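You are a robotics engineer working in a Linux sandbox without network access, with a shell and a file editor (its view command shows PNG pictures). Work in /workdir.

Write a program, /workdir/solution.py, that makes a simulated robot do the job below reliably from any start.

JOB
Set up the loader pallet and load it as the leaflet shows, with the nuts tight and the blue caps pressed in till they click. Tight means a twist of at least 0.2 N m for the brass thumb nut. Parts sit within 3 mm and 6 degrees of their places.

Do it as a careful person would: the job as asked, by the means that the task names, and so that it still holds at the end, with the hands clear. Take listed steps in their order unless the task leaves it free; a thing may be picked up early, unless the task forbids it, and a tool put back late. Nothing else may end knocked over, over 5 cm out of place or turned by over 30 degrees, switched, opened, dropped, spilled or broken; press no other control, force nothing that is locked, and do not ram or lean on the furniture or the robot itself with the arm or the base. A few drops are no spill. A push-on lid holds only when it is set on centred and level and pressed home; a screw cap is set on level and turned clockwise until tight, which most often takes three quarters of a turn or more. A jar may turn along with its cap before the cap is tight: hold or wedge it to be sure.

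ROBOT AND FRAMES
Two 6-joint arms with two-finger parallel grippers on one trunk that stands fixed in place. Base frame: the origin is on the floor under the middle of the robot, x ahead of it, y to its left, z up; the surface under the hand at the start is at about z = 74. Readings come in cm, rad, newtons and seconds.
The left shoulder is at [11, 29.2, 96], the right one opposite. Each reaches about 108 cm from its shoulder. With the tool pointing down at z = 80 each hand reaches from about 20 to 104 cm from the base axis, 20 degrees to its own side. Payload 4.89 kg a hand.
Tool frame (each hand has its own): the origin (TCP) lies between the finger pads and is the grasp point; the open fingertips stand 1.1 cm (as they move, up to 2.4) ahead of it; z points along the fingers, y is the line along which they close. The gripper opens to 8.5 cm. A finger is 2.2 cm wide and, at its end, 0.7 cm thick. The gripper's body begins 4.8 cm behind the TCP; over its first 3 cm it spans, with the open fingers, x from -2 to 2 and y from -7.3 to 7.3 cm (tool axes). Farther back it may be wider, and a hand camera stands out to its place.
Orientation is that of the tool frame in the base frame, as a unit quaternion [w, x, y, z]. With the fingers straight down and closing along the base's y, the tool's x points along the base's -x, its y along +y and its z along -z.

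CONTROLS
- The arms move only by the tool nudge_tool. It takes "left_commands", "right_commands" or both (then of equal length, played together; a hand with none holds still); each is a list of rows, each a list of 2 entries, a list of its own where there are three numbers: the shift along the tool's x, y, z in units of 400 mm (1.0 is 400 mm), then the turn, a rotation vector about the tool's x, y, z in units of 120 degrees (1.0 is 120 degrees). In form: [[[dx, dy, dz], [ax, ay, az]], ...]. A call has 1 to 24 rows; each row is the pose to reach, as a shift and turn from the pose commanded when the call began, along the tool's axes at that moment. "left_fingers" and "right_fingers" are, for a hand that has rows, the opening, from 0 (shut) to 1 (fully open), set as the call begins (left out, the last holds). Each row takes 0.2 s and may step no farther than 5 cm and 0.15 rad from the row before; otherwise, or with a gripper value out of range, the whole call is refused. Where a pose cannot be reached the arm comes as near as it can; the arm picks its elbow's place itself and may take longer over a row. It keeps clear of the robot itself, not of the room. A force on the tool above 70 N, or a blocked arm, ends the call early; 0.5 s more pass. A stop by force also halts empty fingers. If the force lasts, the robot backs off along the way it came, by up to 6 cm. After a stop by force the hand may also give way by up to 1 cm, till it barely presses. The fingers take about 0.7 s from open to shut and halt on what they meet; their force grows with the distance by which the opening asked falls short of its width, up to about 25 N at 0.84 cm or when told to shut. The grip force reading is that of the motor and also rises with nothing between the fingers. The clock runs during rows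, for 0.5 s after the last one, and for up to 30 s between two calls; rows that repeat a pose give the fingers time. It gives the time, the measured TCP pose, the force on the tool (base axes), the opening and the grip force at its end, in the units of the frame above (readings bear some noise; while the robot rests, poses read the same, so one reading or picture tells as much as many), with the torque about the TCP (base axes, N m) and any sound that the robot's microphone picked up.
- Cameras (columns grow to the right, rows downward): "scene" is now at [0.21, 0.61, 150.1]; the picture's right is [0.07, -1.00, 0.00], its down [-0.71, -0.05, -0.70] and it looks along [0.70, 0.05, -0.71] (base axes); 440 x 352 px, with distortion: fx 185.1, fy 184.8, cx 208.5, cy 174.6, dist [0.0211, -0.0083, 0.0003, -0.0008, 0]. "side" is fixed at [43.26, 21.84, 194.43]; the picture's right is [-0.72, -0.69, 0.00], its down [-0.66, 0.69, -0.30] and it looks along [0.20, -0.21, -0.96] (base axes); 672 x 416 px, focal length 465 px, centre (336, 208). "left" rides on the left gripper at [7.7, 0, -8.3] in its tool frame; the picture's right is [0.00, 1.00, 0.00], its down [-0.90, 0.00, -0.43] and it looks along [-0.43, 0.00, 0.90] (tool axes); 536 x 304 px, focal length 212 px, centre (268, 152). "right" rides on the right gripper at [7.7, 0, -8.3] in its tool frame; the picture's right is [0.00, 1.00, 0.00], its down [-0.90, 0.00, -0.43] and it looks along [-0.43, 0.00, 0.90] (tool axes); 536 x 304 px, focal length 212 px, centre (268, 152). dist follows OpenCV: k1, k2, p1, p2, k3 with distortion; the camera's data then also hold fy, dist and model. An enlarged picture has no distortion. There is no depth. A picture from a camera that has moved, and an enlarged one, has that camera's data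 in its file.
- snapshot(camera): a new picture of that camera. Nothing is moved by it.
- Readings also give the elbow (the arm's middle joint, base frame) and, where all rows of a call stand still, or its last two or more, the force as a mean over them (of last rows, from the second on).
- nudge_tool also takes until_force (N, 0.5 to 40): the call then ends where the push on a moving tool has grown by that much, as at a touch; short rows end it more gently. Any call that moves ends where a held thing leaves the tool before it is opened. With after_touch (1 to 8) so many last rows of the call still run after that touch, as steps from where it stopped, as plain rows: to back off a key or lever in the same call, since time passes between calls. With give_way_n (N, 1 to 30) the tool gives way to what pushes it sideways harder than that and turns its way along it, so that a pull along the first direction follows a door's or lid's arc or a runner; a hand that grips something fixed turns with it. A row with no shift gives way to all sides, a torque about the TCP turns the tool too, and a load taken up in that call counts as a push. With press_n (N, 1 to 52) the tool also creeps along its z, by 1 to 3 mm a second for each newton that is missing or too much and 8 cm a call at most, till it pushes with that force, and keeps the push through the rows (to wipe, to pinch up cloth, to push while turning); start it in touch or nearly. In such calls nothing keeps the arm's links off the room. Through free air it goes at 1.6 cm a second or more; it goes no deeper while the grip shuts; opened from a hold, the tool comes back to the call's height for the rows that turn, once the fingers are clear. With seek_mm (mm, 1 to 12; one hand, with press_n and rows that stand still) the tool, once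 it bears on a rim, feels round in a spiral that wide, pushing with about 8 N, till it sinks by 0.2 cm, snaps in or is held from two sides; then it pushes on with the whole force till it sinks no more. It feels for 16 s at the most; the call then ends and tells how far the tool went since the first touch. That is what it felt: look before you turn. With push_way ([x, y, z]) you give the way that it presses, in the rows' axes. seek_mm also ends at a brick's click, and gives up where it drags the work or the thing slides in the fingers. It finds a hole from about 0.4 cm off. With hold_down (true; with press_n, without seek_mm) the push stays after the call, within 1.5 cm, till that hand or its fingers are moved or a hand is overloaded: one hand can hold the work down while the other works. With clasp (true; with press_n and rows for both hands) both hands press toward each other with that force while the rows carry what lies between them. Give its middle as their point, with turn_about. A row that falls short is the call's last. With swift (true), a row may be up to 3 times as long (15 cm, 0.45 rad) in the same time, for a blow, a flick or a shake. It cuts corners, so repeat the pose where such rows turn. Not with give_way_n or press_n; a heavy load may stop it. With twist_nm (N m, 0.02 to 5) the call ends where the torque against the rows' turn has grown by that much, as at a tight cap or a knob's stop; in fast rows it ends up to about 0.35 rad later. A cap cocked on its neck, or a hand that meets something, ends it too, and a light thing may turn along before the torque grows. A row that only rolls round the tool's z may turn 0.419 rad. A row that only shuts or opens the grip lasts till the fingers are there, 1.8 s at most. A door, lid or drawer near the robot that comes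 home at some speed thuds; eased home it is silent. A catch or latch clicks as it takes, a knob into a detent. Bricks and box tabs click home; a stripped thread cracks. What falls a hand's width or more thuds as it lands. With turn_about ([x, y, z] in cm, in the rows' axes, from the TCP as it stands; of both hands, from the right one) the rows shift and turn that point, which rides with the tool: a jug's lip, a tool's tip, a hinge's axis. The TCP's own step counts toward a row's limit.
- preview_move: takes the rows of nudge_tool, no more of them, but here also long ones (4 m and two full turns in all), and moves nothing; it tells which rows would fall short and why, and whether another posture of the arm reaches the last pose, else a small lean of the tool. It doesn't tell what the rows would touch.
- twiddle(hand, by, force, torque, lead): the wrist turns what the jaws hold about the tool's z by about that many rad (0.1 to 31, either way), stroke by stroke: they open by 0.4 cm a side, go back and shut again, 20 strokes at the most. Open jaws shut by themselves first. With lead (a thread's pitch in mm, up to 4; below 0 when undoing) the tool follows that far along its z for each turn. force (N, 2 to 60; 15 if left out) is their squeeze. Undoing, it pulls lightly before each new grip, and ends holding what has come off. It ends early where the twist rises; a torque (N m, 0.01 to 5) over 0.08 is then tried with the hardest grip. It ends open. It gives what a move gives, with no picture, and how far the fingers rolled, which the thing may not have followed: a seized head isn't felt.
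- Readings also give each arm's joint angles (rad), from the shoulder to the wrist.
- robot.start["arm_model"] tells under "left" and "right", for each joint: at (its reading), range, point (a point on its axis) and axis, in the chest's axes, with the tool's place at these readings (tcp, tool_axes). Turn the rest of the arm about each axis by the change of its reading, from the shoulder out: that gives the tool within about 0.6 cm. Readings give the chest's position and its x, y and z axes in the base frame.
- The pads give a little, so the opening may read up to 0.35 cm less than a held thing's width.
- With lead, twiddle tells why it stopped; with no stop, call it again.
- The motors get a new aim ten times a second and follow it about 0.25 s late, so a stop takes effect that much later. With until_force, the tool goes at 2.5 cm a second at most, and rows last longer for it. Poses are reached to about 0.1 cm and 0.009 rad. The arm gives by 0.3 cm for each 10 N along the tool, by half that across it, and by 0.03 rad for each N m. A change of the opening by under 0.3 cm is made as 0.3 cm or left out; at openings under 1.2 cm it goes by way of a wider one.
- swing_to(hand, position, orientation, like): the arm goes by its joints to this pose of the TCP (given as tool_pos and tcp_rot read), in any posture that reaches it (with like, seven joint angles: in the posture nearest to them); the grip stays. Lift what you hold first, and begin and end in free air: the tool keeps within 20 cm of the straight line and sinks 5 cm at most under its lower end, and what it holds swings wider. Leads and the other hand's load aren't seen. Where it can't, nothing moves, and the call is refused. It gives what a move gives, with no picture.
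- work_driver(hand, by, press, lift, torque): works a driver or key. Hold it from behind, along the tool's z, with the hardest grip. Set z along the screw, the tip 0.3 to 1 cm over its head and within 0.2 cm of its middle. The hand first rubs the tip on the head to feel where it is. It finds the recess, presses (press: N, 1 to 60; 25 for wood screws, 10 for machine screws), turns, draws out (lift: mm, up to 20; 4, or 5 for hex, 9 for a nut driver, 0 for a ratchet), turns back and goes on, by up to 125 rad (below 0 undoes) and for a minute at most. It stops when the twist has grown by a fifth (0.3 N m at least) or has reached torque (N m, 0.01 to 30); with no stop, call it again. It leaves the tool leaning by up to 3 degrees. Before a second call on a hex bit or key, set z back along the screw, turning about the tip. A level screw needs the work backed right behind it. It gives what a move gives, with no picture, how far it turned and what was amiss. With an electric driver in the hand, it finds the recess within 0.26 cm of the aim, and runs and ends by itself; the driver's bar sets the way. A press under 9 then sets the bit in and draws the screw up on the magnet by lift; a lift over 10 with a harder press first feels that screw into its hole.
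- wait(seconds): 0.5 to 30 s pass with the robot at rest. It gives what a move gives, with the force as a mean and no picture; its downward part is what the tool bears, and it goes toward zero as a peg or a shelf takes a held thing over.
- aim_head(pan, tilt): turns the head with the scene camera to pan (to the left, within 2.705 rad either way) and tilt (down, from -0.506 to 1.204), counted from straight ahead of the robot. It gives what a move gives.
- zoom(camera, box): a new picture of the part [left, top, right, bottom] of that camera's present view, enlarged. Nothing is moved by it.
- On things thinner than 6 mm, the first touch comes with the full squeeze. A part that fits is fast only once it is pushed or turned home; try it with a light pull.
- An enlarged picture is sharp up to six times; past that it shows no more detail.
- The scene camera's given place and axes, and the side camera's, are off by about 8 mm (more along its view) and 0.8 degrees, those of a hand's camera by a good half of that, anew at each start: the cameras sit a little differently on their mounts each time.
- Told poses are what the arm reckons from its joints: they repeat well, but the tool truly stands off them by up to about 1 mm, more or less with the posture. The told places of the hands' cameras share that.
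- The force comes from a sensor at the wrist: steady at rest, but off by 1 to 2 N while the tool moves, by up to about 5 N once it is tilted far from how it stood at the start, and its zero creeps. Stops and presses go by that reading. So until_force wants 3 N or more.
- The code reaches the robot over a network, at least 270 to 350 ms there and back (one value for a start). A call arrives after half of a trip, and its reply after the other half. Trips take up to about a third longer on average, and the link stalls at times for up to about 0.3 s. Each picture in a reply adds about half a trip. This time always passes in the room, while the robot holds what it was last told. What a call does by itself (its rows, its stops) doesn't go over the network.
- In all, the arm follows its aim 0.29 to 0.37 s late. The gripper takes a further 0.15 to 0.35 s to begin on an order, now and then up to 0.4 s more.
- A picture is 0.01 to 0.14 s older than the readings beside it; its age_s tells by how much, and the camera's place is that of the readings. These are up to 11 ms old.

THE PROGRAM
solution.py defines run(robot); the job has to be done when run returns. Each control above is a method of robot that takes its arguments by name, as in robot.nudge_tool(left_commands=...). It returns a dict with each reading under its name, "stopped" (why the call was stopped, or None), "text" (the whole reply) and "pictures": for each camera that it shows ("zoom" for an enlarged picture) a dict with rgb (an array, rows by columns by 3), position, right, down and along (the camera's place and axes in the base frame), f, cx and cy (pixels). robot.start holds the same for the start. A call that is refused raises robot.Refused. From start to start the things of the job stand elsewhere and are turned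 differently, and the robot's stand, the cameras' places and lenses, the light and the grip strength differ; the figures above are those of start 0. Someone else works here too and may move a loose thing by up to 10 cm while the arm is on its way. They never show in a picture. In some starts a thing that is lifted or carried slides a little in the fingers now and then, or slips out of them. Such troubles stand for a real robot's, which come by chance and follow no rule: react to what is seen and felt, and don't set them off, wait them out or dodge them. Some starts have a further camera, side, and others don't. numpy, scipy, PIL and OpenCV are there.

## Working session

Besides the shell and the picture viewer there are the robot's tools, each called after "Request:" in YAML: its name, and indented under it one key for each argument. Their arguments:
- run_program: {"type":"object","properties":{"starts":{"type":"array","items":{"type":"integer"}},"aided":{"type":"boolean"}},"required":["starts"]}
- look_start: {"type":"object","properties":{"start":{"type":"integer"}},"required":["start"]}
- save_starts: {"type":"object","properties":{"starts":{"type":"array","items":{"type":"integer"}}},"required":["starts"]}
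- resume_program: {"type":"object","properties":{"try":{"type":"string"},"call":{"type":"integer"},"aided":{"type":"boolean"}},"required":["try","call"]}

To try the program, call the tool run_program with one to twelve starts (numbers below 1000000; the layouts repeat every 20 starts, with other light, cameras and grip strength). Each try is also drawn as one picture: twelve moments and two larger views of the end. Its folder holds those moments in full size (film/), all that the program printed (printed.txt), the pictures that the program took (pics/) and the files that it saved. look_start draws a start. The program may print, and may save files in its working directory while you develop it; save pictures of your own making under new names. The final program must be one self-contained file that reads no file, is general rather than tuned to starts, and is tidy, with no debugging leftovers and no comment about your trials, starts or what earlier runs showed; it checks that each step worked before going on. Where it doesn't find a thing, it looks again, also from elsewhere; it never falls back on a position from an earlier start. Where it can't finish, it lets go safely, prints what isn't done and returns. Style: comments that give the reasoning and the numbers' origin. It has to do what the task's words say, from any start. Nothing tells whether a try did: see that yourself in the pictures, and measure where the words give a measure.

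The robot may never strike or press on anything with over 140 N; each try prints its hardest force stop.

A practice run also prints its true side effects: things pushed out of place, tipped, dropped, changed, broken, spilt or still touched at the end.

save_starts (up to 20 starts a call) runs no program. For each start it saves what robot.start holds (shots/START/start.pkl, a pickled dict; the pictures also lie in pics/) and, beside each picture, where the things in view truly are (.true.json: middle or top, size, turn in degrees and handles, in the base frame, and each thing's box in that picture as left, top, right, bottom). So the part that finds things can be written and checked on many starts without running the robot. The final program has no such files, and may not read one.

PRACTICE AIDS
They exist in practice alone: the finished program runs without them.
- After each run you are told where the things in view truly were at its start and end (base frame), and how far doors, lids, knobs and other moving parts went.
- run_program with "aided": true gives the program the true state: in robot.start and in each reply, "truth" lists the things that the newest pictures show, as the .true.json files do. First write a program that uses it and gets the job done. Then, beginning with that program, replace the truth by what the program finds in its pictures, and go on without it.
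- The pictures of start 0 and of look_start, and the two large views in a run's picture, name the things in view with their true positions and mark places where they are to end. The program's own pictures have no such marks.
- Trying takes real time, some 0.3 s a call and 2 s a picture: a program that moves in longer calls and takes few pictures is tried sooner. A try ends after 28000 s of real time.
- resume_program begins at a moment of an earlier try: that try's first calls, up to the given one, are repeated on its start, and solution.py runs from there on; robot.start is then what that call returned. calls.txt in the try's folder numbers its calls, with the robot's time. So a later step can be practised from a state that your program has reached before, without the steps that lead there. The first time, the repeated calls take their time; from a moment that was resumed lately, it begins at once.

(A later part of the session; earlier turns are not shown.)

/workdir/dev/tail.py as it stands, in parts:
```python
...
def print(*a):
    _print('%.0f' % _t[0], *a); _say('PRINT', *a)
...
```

View /workdir/runs/027_start80/film.png

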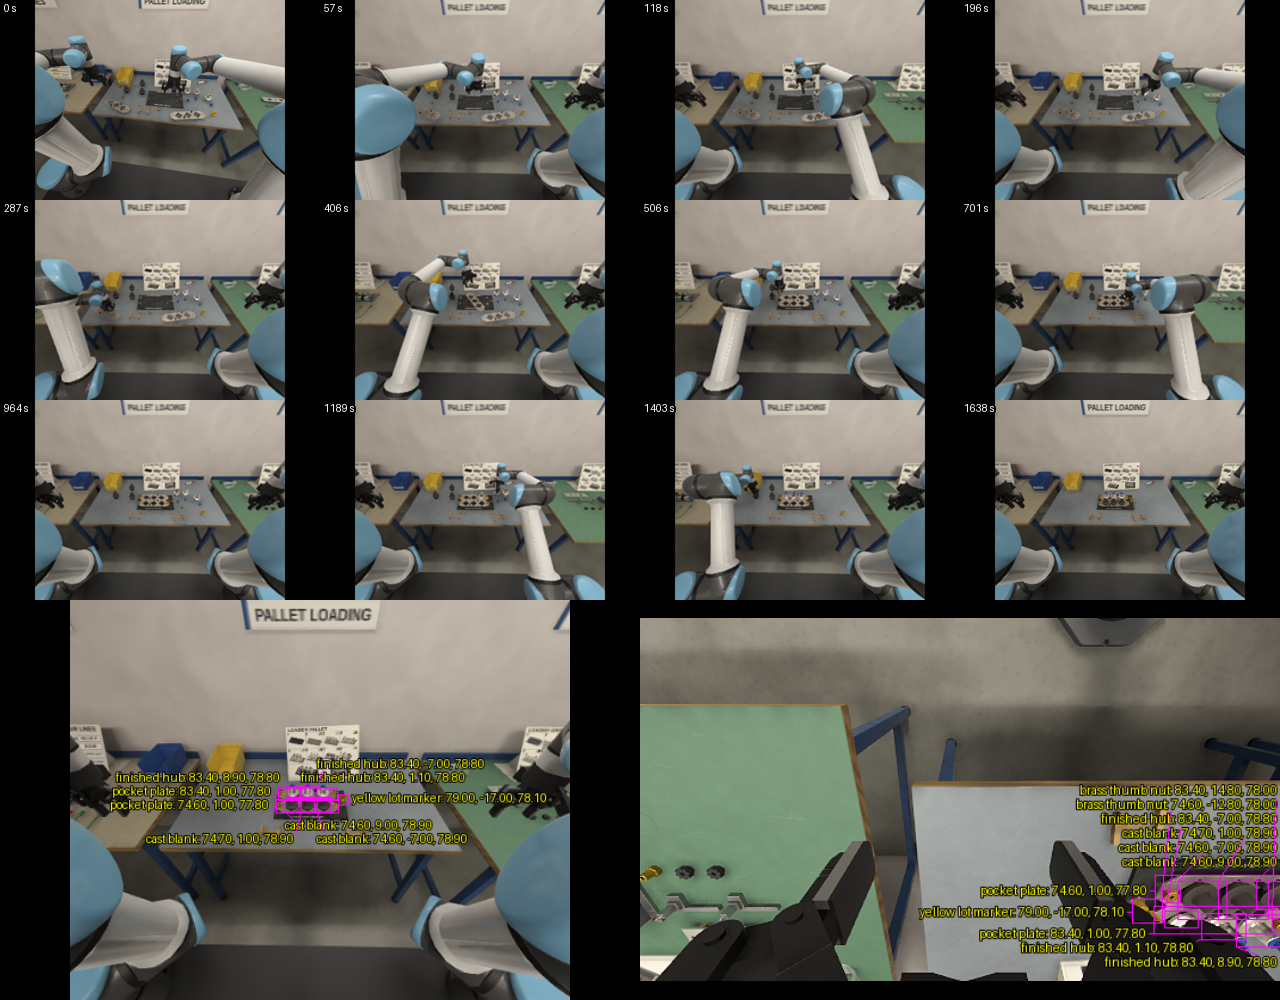

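```bash
cd /workdir; ls runs/027_start80 runs/027_start80/film; head -30 runs/027_start80/calls.txt; cat dev/verify.py
```

```text
runs/027_start80:
calls.txt
film
film.png
pics
printed.txt
solution.py

runs/027_start80/film:
00_0s.png
01_57s.png
02_118s.png
03_196s.png
04_287s.png
05_406s.png
06_506s.png
07_701s.png
08_964s.png
09_1189s.png
10_1403s.png
11_1638s.png
1 1.9 s nudge_tool
2 6.0 s nudge_tool
3 7.5 s aim_head
4 7.9 s zoom
5 14.6 s nudge_tool
6 15.0 s zoom
7 15.6 s snapshot
8 19.1 s nudge_tool
9 19.6 s zoom
10 22.8 s nudge_tool
11 23.2 s zoom
12 23.8 s snapshot
13 27.8 s nudge_tool
14 31.4 s nudge_tool
15 31.8 s zoom
16 35.0 s nudge_tool
17 35.4 s zoom
18 36.1 s snapshot
19 38.1 s nudge_tool
20 38.6 s zoom
21 57.4 s nudge_tool
22 57.8 s snapshot
23 62.2 s zoom
24 66.3 s nudge_tool
25 66.7 s snapshot
26 70.7 s zoom
27 75.6 s nudge_tool
28 76.0 s snapshot
29 80.2 s zoom
30 86.4 s nudge_tool
import re,sys,glob
for d in sorted(glob.glob('/workdir/runs/%s_start*'%sys.argv[1])):
    L=open(d+'/moves.txt').read().split('\n'); out=[];cur=[];zero=0
    for l in L:
        m=re.search(r'Mz (\S+)',l)
        if 'wind_back<tighten' in l and m: zero=float(m[1]); cur=[]
        elif 'screw<tighten' in l and m: cur.append(float(m[1])-zero)
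        elif '# TIGHT' in l: out.append('%.2f%s'%(max(cur or [0]),'' if 'True' in l else '!'))
    print(d.split('/')[-1],' '.join(out),'| clicks',sum('press<click_in' in l and 'heard: snap' in l for l in L),'of',sum('press<click_in' in l for l in L),'| thuds',sum('thud' in l for l in L),'| seeks',sum('seek_mm' in l for l in L))
```

```bash
cd /workdir; ls runs/027_start80/pics | tail -30; cat dev/mont.py; cat runs/027_start80/printed.txt
```

```text
625_zoom.json
625_zoom.png
628_right.json
628_right.png
633_right.json
633_right.png
634_zoom.json
634_zoom.png
637_zoom.json
637_zoom.png
639_zoom.json
639_zoom.png
641_right.json
641_right.png
648_right.json
648_right.png
649_zoom.json
649_zoom.png
652_zoom.json
652_zoom.png
654_zoom.json
654_zoom.png
656_right.json
656_right.png
661_zoom.json
661_zoom.png
667_zoom.json
667_zoom.png
669_zoom.json
669_zoom.png
import sys
from PIL import Image, ImageDraw
import os
out=sys.argv[1]; cols=int(sys.argv[2]); fs=sys.argv[3:]
rot = os.environ.get('ROT','1')=='1'; sc=float(os.environ.get('SC','1'))
ims=[Image.open(f).convert('RGB') for f in fs]
ims=[i.rotate(180) if rot else i for i in ims]
if sc!=1: ims=[i.resize((int(i.width*sc),int(i.height*sc)),Image.LANCZOS) for i in ims]
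W=max(i.width for i in ims);H=max(i.height for i in ims)
m=Image.new('RGB',(W*cols,H*((len(ims)+cols-1)//cols)))
for k,i in enumerate(ims):
    m.paste(i,((k%cols)*W,(k//cols)*H)); ImageDraw.Draw(m).text(((k%cols)*W+4,(k//cols)*H+3),os.path.basename(fs[k])[:-4],fill=(255,0,255))
m.save(out)
a plate has left the fingers
a nut was missed by the fingers
a blank did not go in
a marker has left the fingers
a marker has left the fingers
done
```

```bash
cd /workdir; cat src/h_job.py
```

```text
# --------------------------------------------------------------------- job

LEAD = 0.125 / (2 * np.pi)    # cm to a rad on the studs, M8
STROKE = 2 * ROLL_LIMIT - 0.7
NUT_PERCH = 0.7       # a nut rests this high over the plate before it is turned
TIGHT = 0.2           # N m, from the job
TOUCH = 4.0           # N; the reading wanders by up to 2 N in a move
SEATED = 0.25         # a part that ends higher than this may stand on something
CENTRED = 0.13        # from a pocket's middle: the job's 0.3, less the plate's play and the camera's error
FASTENED = ('nut', 'cap')


class Job(Rig):
    def __init__(self, robot):
        super().__init__(robot)
        self.sites, self.planner = [], None
        self.strayed = []     # parts that have to be found again
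        self.stance = None    # the last one that a hand went to
        self.searches = 0     # in a row without a find
        self.deadlocks = 0    # times that no way was found to go on

    # ---- seeing a part in the fingers and at its site

    def see_hold(self, arm, view):
        """Fits how the part lies in the fingers; it may have slid or swung between the pads."""
        shape, pivot, is_plate = arm.held.shape, invert(arm.hold)[:3, 3], arm.held.kind == 'plate'

        def fitted(start, spread, reach):
            spread = [*spread, 0.1 if is_plate else FIXED]
            x = fit([view], shape, lambda x: [invert(arm.mount) @ varied(start, x, pivot)], spread, reach)
            return varied(start, x, pivot)

        def score(hold):
            return view.score(shape, view.tool @ hold)[0]

        if is_plate:
            swings = lattice([0], [0], [0, 0.4, 0.8], [0], span(0.3, 0.03), span(0.21, 0.03))
            tries = [view.search(shape, view.tool @ varied(arm.hold, swings, pivot), 0.45)]
        else:
            slides = [lattice(span(1, 0.2), [0], np.arange(-0.6, 2.5, 0.2), [0], [pitch], [0])
                      for pitch in span(MOST_TILT.get(arm.held.kind, np.pi), np.pi / 16)]
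            tries = [view.search(shape, view.tool @ varied(arm.hold, slide, shape.middle), 0.25) for slide in slides]
        unswung = tries.pop(len(tries) // 2)
        likeliest = [invert(view.tool) @ pose for pose, _ in [unswung, *sorted(tries, key=lambda each: -each[1])[:3]]]
        near, *far = (fitted(start, [0.5, 0.1, 0.5, 0.03, 0.1], 0.5) for start in [arm.hold, *likeliest])
        # The camera tells a slide along the fingers poorly from one across them, so
        # each freer fit has to be clearly better than the one before.
        hold = near if is_plate else fitted(arm.hold, [0.3, 0.1, FIXED, FIXED, FIXED], 0.3)
        if score(near) > max(score(hold), 0.15) + 0.1:
            hold = near
        if max(map(score, far)) > max(score(hold), score(near), 0.3) + 0.1:
            hold = max(far, key=score)
        arm.hold = hold
        if score(hold) < 0.3:
            arm.grip(0)    # if the part has only just slipped out, the fingers now close

    def unhidden(self, view, subject):
        """The view without the parts that stand round a thing or a site, hang over it or stand in a plate."""
        around = [thing for thing in self.bench.things if thing.kind not in ('plate', 'spacer')
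                  and (subject.kind == 'plate' or length(thing.pose[:2, 3] - subject.pose[:2, 3]) > 1)]
        return view.without(around + ([view.arm.load] if view.arm.held else []))

    def see_site(self, view, site):
        """Where a site is in this view.  Part and mark share the camera's errors, so these cancel."""
        view, mark = self.unhidden(view, site.mark), site.mark
        turn = 0.005 if mark.shape.radius > 5 else FIXED
        pose = refine([view], mark.shape, mark.pose, [0.15, 0.15, FIXED, FIXED, FIXED, turn], 0.3)
        if view.score(mark.shape, pose)[0] < 0.4:
            return site.pose
        return pose @ invert(mark.pose) @ site.pose

    def see_placed(self, view, site):
        """The pose of the part that sits at a site, or None."""
        view, shape, guesses = self.unhidden(view, site), SHAPES[site.kind], [site.pose]
        if site.kind in LARGE:    # it may stand anywhere in its pocket
            guesses.append(view.search(shape, shifts(site.pose, 0.45, 0.15), 0.2)[0])
        pose = max((settle([view], site.kind, guess) for guess in guesses), key=lambda fit: view.score(shape, fit)[0])
        return pose if view.score(shape, pose)[0] > 0.4 and site.seats(pose) else None

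    def confirm(self, site, view):
        """Checks that a part sits at its site, in this view or else in a closer one; gives its pose."""
        thing, pose = site.thing, self.see_placed(view, site)
        if pose is None:
            arm = self.face(thing.middle, 24, obstacles=self.bench.obstacles([thing]))
            pose = self.see_placed(arm.view(thing.points, 3), site) if arm else None
        if pose is None:
            site.thing, site.fault, thing.placed = None, None, False
            raise Lost(thing, 'does not show at its site')
        return pose

    def inspect(self):
        """Looks over the pallet for parts that have left their sites.  Spacers lie hidden; nuts and caps are fast."""
        arm = self.face(self.bench.at(0, 0, 2), 36)
        if arm:
            view = arm.view(self.bench.pallet.points, 2)
            for site in self.sites:
                if site.thing and site.kind not in ('spacer', *FASTENED):
                    self.confirm(site, view)

    # ---- taking and letting go

    def hover(self, stance):
        """Goes over a stance, high enough for the camera to see past the fingers and their load."""
        arm, target, self.stance = stance.arm, stance.target, stance
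        height = 8 if not arm.held else (target.depth if isinstance(target, Site) else 0) + 3.5
        opening = None if arm.held else stance.opening
        self.travel(arm, self.aloft(arm, raised(stance.tool, height), opening or arm.opening), opening)

    def is_over(self, stance):
        """Whether the hand can go straight down to the stance."""
        arm = stance.arm
        above = arm.drawn_in(raised(stance.tool, arm.aim[2, 3] - stance.tool[2, 3]))
        return length(above[:3, 3] - arm.aim[:3, 3]) < 1.5 and angle_between(above, arm.aim) < 0.12

    def pick(self, take):
        arm, thing = take.arm, take.target
        for _ in range(3):
            self.hover(take)
            thing.quality = 0    # this view comes last and is the nearest
            Survey(arm.view(), self.bench).update()
            if thing not in self.bench.things:
                raise Lost(thing, 'has gone from its place')
            take = self.planner.likewise(take, thing)
            if not take:
                return
            if self.is_over(take):
                break
        else:
            raise Lost(thing, 'does not show where it stands')
        if abs(arm.opening - take.opening) > 0.3:
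            arm.grip(take.opening)
        if arm.feel(take.tool, TOUCH, 0.5):
            if arm.pose[2, 3] > take.tool[2, 3] + 0.3:
                self.planner.failed.append(take.tool)
                raise Lost(thing, 'is not where the fingers went down')
            arm.rise(0.2)    # that was the table
        arm.grip(0)
        if abs(arm.opening - take.width) > 0.3:
            arm.grip(take.opening)
            self.planner.failed.append(take.tool)
            raise Lost(thing, 'was missed by the fingers')
        arm.hold = take.hold.copy()
        arm.hold[[0, 2], 3] = (invert(arm.pose) @ take.pose)[[0, 2], 3]    # along y the pads centre it
        if self.bench.on_stud(thing):
            self.unscrew(arm, thing, GRIPS['nut'][0] + 1.0)
        self.bench.things.remove(thing)
        arm.held, thing.failures = thing, 0
        arm.rise(3)

    def let_go(self, arm, opening):
        thing = arm.release()
        self.bench.things.append(thing)
        arm.grip(opening)
        return thing

    def set_aside(self, arm, sites):
        """Puts the held part down on a free spot, as nearly upright as the hold allows."""
        thing, origin, stance = arm.held, arm.held.middle, self.planner.resting_place(arm, sites)
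        if stance:
            self.hover(stance)
            view = arm.view()
            self.see_hold(arm, view)
            Survey(view, self.bench).update()
            stance = self.planner.loaded(arm, stance.target)
        if not stance:
            raise Trouble(f'there is no room to put down a {thing.kind}')
        if not self.is_over(stance):
            self.hover(stance)
        if not arm.feel(raised(stance.tool, 1), TOUCH, 0.5):
            arm.feel(raised(stance.tool, -0.2), TOUCH, 0.2)
        thing.failures += 1
        # If it stops early at one spot after another, the part hangs lower than is thought.
        if arm.pose[2, 3] > stance.tool[2, 3] + 0.6 and thing.failures < 5:
            self.bench.surface[self.bench.ground.cells(stance.target.points)] = OTHER
            raise Trouble(f'something is in the way under a {thing.kind}')
        settles = thing.kind != 'plate' and not self.bench.stands_plainly(stance.target)
        self.let_go(arm, stance.opening + settles)
        thing.pose, thing.shifted = stance.pose, True
        arm.rise(3)
        if settles:
            self.strayed.append(thing)
        elif thing.kind == 'plate':
            self.look(origin, 30)    # it may have hidden something

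    # ---- fitting

    def insert(self, arm, site, pose):
        """Lowers the held part into its site; tells whether it has gone in."""
        def gap():
            return arm.load.pose[2, 3] - pose[2, 3] - perch

        perch = {'nut': NUT_PERCH, 'cap': 0.11}.get(site.kind, 0)   # a cap stands proud till it is pressed
        goal = pose @ invert(arm.hold)
        if not arm.feel(raised(goal, site.depth + 0.5), TOUCH, 0.5):
            arm.feel(raised(goal, perch - 0.15), TOUCH + 1, 0.2)
        # Feeling round inside the bore would drag a hub about its pocket, so a cap first gets a straight
        # push down the chamfer, and feels round only if it has stayed on the rim.
        if site.kind == 'cap' and gap() > SEATED:
            arm.press(10, 8)
        # A nut on the stud's rim is hardly higher than one on its middle, so it always feels round.
        least = {'nut': -np.inf, 'cap': site.depth - 0.35}.get(site.kind, SEATED)
        if least < gap() < site.depth + 0.3:
            arm.press(8, seek_mm=3 if site.kind == 'nut' else 4)
        if SEATED < gap() < site.depth:
            arm.feel(raised(arm.aim, -gap() - 0.15), TOUCH + 1, 0.2)
        # A part on a rim is a whole depth too high; under half of that it has only slid in the fingers.
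        return abs(gap()) < {'nut': 0.35, 'plate': 0.35}.get(site.kind, site.depth / 2)

    def holds_fast(self, arm):
        """A light pull: a hand that can't follow by 0.22 cm pulls with 5 N, less than a hub weighs."""
        start = arm.pose
        arm.glide(start)
        before = arm.pose[2, 3]
        arm.glide(raised(start, 0.22))
        fast = arm.pose[2, 3] < before + 0.08
        arm.glide(start)
        return fast

    def click_in(self, arm):
        """A cap clicks at about 19 N."""
        arm.heard = ''
        for force in (28, 42):
            arm.press(force, 8)
            if 'snap' in arm.heard or 'click' in arm.heard:
                return True
        return self.holds_fast(arm)

    def screw(self, arm, axis, angle, step, **options):
        """Turns the hand clockwise about an upright axis; with a nut in its fingers it follows the thread.

        Gives the point on the axis, moved along with the nut, and whether the turn was stopped.
        """
        start, before = arm.aim, arm.posture(arm.pose)[1]
        feed = LEAD * UP * (arm.opening < GRIPS['nut'][0] + 0.3)
        angles = np.linspace(0, angle, int(abs(angle) / step + 0.999) + 1)[1:]
        rows = frame(axis - np.outer(angles, feed)) @ spin(-angles) @ frame(-axis) @ start
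        stopped = False
        for first in range(0, len(rows), ROWS):
            stopped = stopped or arm.send(rows[first:first + ROWS], **options)['stopped']
        return axis - (before - arm.posture(arm.pose)[1]) * feed, stopped

    def wind_back(self, arm, axis, way):
        """Sets the open hand square over a nut, ready for a whole stroke: clockwise (1) or the other way (-1)."""
        upright = frame(axis) @ spin(yaw_of(arm.aim @ DOWN)) @ invert(ideal_hold('nut', 0))
        arm.glide(upright)
        self.screw(arm, axis, arm.posture(upright)[1] - way * (ROLL_LIMIT - 0.15), ROW_ROLL)

    def start_nut(self, arm):
        """The first stroke, which takes the thread; tells whether it did."""
        self.screw(arm, arm.load.pose[:3, 3], FIRST_STROKE, ROW_TURN)
        return self.holds_fast(arm)

    def tighten(self, arm, site, axis, opening):
        """Spins a started nut down stroke by stroke, then measures the twist in small steps."""
        for _ in range(14):    # twice as many as the thread takes
            self.wind_back(arm, axis, 1)
            zero = arm.twist
            arm.grip(0)
            if abs(arm.opening - GRIPS['nut'][0]) > 0.3:
                arm.grip(opening)
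                return False
            near = axis[2] - site.pose[2, 3] < 0.2
            axis, stopped = self.screw(arm, axis, STROKE, ROW_ROLL / (2 if near else 1), twist_nm=0.12)
            twists = [0]
            while stopped and len(twists) < 16 and max(twists) < 1.5 * TIGHT:
                self.screw(arm, axis, 0.04, 0.04)
                twists.append(arm.twist - zero)
            arm.grip(opening)
            if max(twists) > 1.2 * TIGHT:
                return True
        return False

    def unscrew(self, arm, nut, opening):
        """Spins a nut up stroke by stroke, till a light pull lifts it."""
        for _ in range(14):
            arm.grip(opening)
            self.wind_back(arm, nut.pose[:3, 3], -1)
            arm.grip(0)
            nut.pose = frame(self.screw(arm, nut.pose[:3, 3], -STROKE, ROW_ROLL)[0])
            if not self.holds_fast(arm):
                return
        arm.grip(opening)
        raise Trouble('a nut does not come off')

    def fill(self, site, thing, pose):
        site.thing, thing.placed, thing.pose = thing, True, pose
        # A hub has 2 mm of play in its pocket, and its cap has to follow.
        for cap in self.sites:
            if site.kind == 'hub' and cap.kind == 'cap' and cap.mark.collides(thing):
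                cap.pose, cap.mark.pose = pose @ invert(cap.mark.pose) @ cap.pose, pose

    def review(self, put, site):
        """Looks at a site from over the stance; gives the way from its part to its middle."""
        arm, thing = put.arm, site.thing
        self.travel(arm, self.aloft(arm, raised(put.tool, 8), arm.opening))
        view = arm.view(thing.points, 3)
        self.fill(site, thing, self.confirm(site, view))
        return (self.see_site(view, site) - thing.pose)[:3, 3]

    def centre(self, put):
        """Sets a hub or blank back to its pocket's middle if need be: it has 0.28 cm of play to the corners."""
        arm, pockets = put.arm, [site for site in self.sites if site.kind in LARGE and site.thing]
        site = min(pockets, key=lambda site: length(site.pose[:2, 3] - put.pose[:2, 3]))
        for _ in range(3):
            shift = self.review(put, site)
            take = length(shift) > CENTRED and Planner(self.bench, [arm]).first([site.thing])
            if not take:
                return
            self.hover(take)
            if not arm.feel(take.tool, TOUCH, 0.5):
                arm.grip(0)
                lifted = raised(arm.aim, 0.4)    # the arm gives by half of that under the weight
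                arm.send([lifted, lifted, frame(shift) @ lifted])
                arm.feel(raised(arm.aim, -0.55), TOUCH + 1, 0.2)
                arm.grip(take.opening)
            arm.rise(3)

    def place(self, put):
        arm, site, thing = put.arm, put.target, put.arm.held
        thing.failures += 1
        for _ in range(3):
            self.hover(put)
            view = arm.view(np.vstack([arm.load.points, Thing(site.kind, site.pose).points]), 4)
            self.see_hold(arm, view)
            put = self.planner.loaded(arm, site)
            if not put:
                return
            if self.is_over(put):
                break
        else:
            raise Trouble(f'a {site.kind} keeps moving in the fingers')
        if not self.insert(arm, site, self.see_site(view, site) @ invert(site.pose) @ put.pose):
            raise Trouble(f'a {site.kind} did not go in')
        if site.kind == 'cap' and not self.click_in(arm):
            raise Trouble('a cap did not click')
        if site.kind == 'nut' and not self.start_nut(arm):
            raise Trouble('a nut did not take the thread')
        opening = GRIPS['nut'][0] + 1.0 if site.kind == 'nut' else put.opening
        axis = self.let_go(arm, opening).pose[:3, 3]
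        self.fill(site, thing, site.pose)
        if site.kind == 'nut':
            site.fault = 'is not tight'
            if self.tighten(arm, site, axis, opening):
                site.fault = None
        arm.rise(3)
        if site.kind in ('cap', *LARGE):
            self.centre(put)
        elif site.fault or site.kind != 'nut':    # the twist has proved a tight nut
            self.review(put, site)

    # ---- the order of work

    def recover(self, thing):
        """Looks for a part round the place where it was last known."""
        if thing in self.bench.things:
            self.bench.things.remove(thing)
        self.seek(thing.kind, at_height(thing.middle[:2] + np.vstack([(0, 0), ring_of(14, 4)]), TABLE_Z))
        if thing.kind in LARGE and self.bench.over_pallet(thing.middle, 6):
            self.comb_pallet(thing.kind)

    def search(self, kind):
        """Looks for a part all over the table from other places, then under the plates, then for a fallen one."""
        self.searches += 1
        if self.searches > 6:
            raise Stuck(f'a {kind} is not to be found')
        plates = [plate for plate in self.bench.loose('plate') if not plate.shifted]
        if plates and self.searches > 1:
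            # Spacers and nuts are laid out on the left, so the plate there is the likelier one.
            take = self.planner.first([max(plates, key=lambda plate: plate.pose[1, 3])])
            if take:
                return self.pick(take)
        if kind in LARGE and self.searches % 2:
            self.comb_pallet(kind)
            if self.bench.loose(kind):
                return
        if self.searches > 1:
            self.check_leaflet()
        targets = [target for arm in self.arms for target in self.survey_spots(arm, 9 * (-1) ** self.searches)]
        self.seek(kind, targets, fallen=self.searches > 1, slant=0.1 * (self.searches % 5))

    def reopen(self, things):
        """A part in a pocket leaves the fingers no room, so that plate and its nuts count as loose again."""
        middles = [thing.middle for thing in things]
        for plate in [site for site in self.sites if site.kind == 'plate' and site.thing]:
            if np.all(np.abs(apply(invert(plate.pose), middles)) < (11, 3, 1.2), 1).any():
                for site in self.sites:
                    in_row = abs((invert(plate.pose) @ site.pose)[1, 3]) < 1
                    if in_row and site.thing and site.kind in ('plate', 'nut'):
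                        site.thing.placed, site.thing, site.fault = False, None, None

    def step(self, sites):
        """One thing to do for these sites, which are all of the kind that is due."""
        kind, planner = sites[0].kind, self.planner
        for arm in self.arms:
            if arm.held:
                baffled = arm.held.failures >= 2    # a fresh grip may help, or something is amiss on the pallet
                ready = arm.held.kind == kind and not is_fallen(arm.held) and not baffled
                put = cheapest(planner.loaded(arm, site) for site in sites if ready)
                if put:
                    return self.place(put)
                self.set_aside(arm, sites)
                return self.inspect() if baffled else None
        if self.strayed:
            self.recover(self.strayed[-1])
            self.strayed.pop()
            return
        things = self.bench.loose(kind)
        if not things:
            return self.search(kind)
        self.searches = 0
        for site, thing in itertools.product(sites, things):
            if kind not in FASTENED and site.seats(thing.pose) and not planner.hemmed_in(site, [thing]):
                self.fill(site, thing, thing.pose)    # it has fallen into place
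                put = kind in LARGE and planner.first([site], [thing])
                return self.centre(put) if put else None
        take = planner.direct(things, sites)
        if not take:
            # It goes by way of a free spot, unless something else has to move first.
            take = planner.first(things)
            if not (take and planner.first(sites, [take.target])):
                take = planner.culprit(sites if take else things)
        if take:
            return self.pick(take)
        self.deadlocks += 1
        if self.deadlocks > 6:
            raise Stuck(f'no {kind} can be brought to its site')
        if self.deadlocks % 2 == 0:
            return self.reopen(self.bench.loose())
        # What is known of these parts, or of those on the pallet, may be wrong: they are found anew.
        self.strayed = [thing for thing in self.bench.loose()
                        if thing in things or self.bench.over_pallet(thing.middle)]

    def work(self):
        """Goes on step by step.  The 20 parts take two steps each; the rest is for mishaps."""
        troubles = 0
        for _ in range(200):
            self.stance = None
            try:
                if not self.sites:
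                    self.prepare()
                    self.sites, self.planner = lay_out(self.bench.pallet.pose), Planner(self.bench, self.arms)
                waiting = [site for site in self.sites if not site.thing]
                if not waiting:
                    return self.inspect()
                self.step([site for site in waiting if site.kind == waiting[0].kind])
            except (Trouble, self.robot.Refused) as trouble:
                print(trouble)
                troubles += 1
                if troubles > (40 if self.sites else 2):
                    raise Stuck('too much has gone wrong')
                if isinstance(trouble, Lost):
                    self.strayed.append(trouble.thing)
                elif self.stance:
                    self.planner.failed.append(self.stance.tool)
        raise Stuck('the work does not get on')

    def lower(self, arm):
        """Lets go of a part for which no spot was found, once it bears on whatever is beneath."""
        arm.feel(raised(arm.aim, TABLE_Z - arm.load.points[:, 2].min() - 0.5), TOUCH, 0.5)
        self.let_go(arm, arm.opening + 1.5)
        arm.rise(3)

    def withdraw(self):
        """Puts down whatever is held and takes the hands clear, whichever of that can be done."""
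        for arm in self.arms if self.bench else ():
            for action in (lambda: arm.held and self.set_aside(arm, []), lambda: arm.held and self.lower(arm),
                           lambda: self.park(arm)):
                try:
                    action()
                except (Trouble, self.robot.Refused) as trouble:
                    print(trouble)

    def report(self):
        undone = [site for site in self.sites if site.fault or not site.thing]
        faults = [f'a {site.kind} {site.fault or "is not in place"}' for site in undone]
        if not self.sites:
            faults = ['nothing has been fitted']
        print('not done: ' + '; '.join(faults) if faults else 'done')


def run(robot):
    job = Job(robot)
    try:
        job.work()
    except Stuck as reason:
        print('giving up:', reason)
    finally:
        job.withdraw()
        job.report()
```

```bash
cd /workdir; fs=""; for s in 80 81 82 83 84 85 86 87 88 89; do fs="$fs $(ls runs/027_start$s/pics/*zoom.png | tail -1)"; done; ROT=1 SC=0.8 python3 dev/mont.py /tmp/end027.png 3 $fs; python3 -c "
from PIL import Image; print(Image.open('/tmp/end027.png').size)"
```

```text
(1284, 972)
```

View /tmp/end027.png

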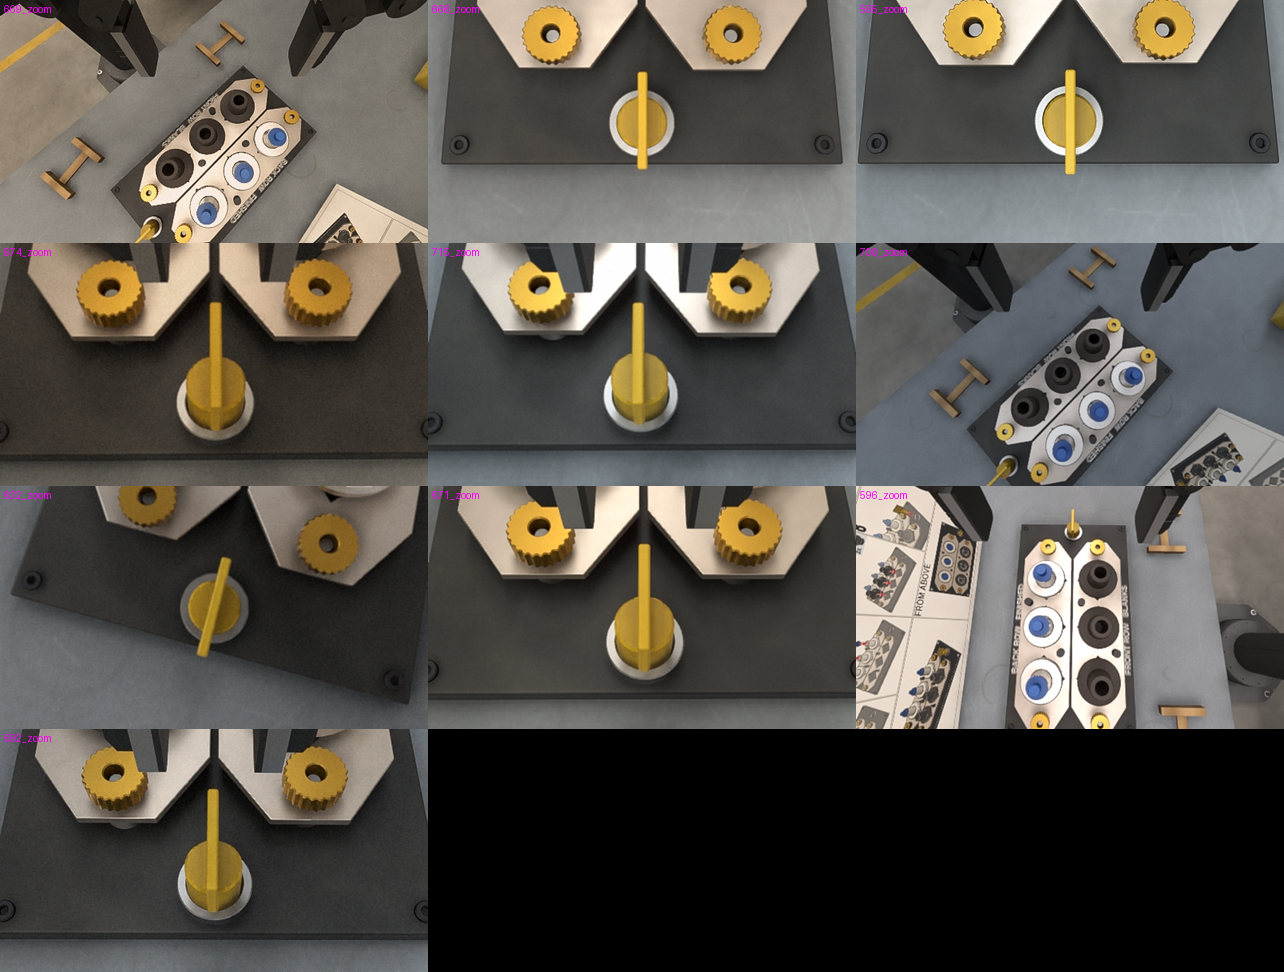

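```bash
cd /workdir; fs=""; for s in 81 82 83 84 86 87 89; do fs="$fs $(ls runs/027_start$s/pics/*.png | tail -1)"; done; echo $fs; ROT=1 SC=1 python3 dev/mont.py /tmp/end027b.png 3 $fs
```

```text
runs/027_start81/pics/668_zoom.png runs/027_start82/pics/595_zoom.png runs/027_start83/pics/676_right.png runs/027_start84/pics/717_right.png runs/027_start86/pics/622_zoom.png runs/027_start87/pics/673_right.png runs/027_start89/pics/594_right.png
```

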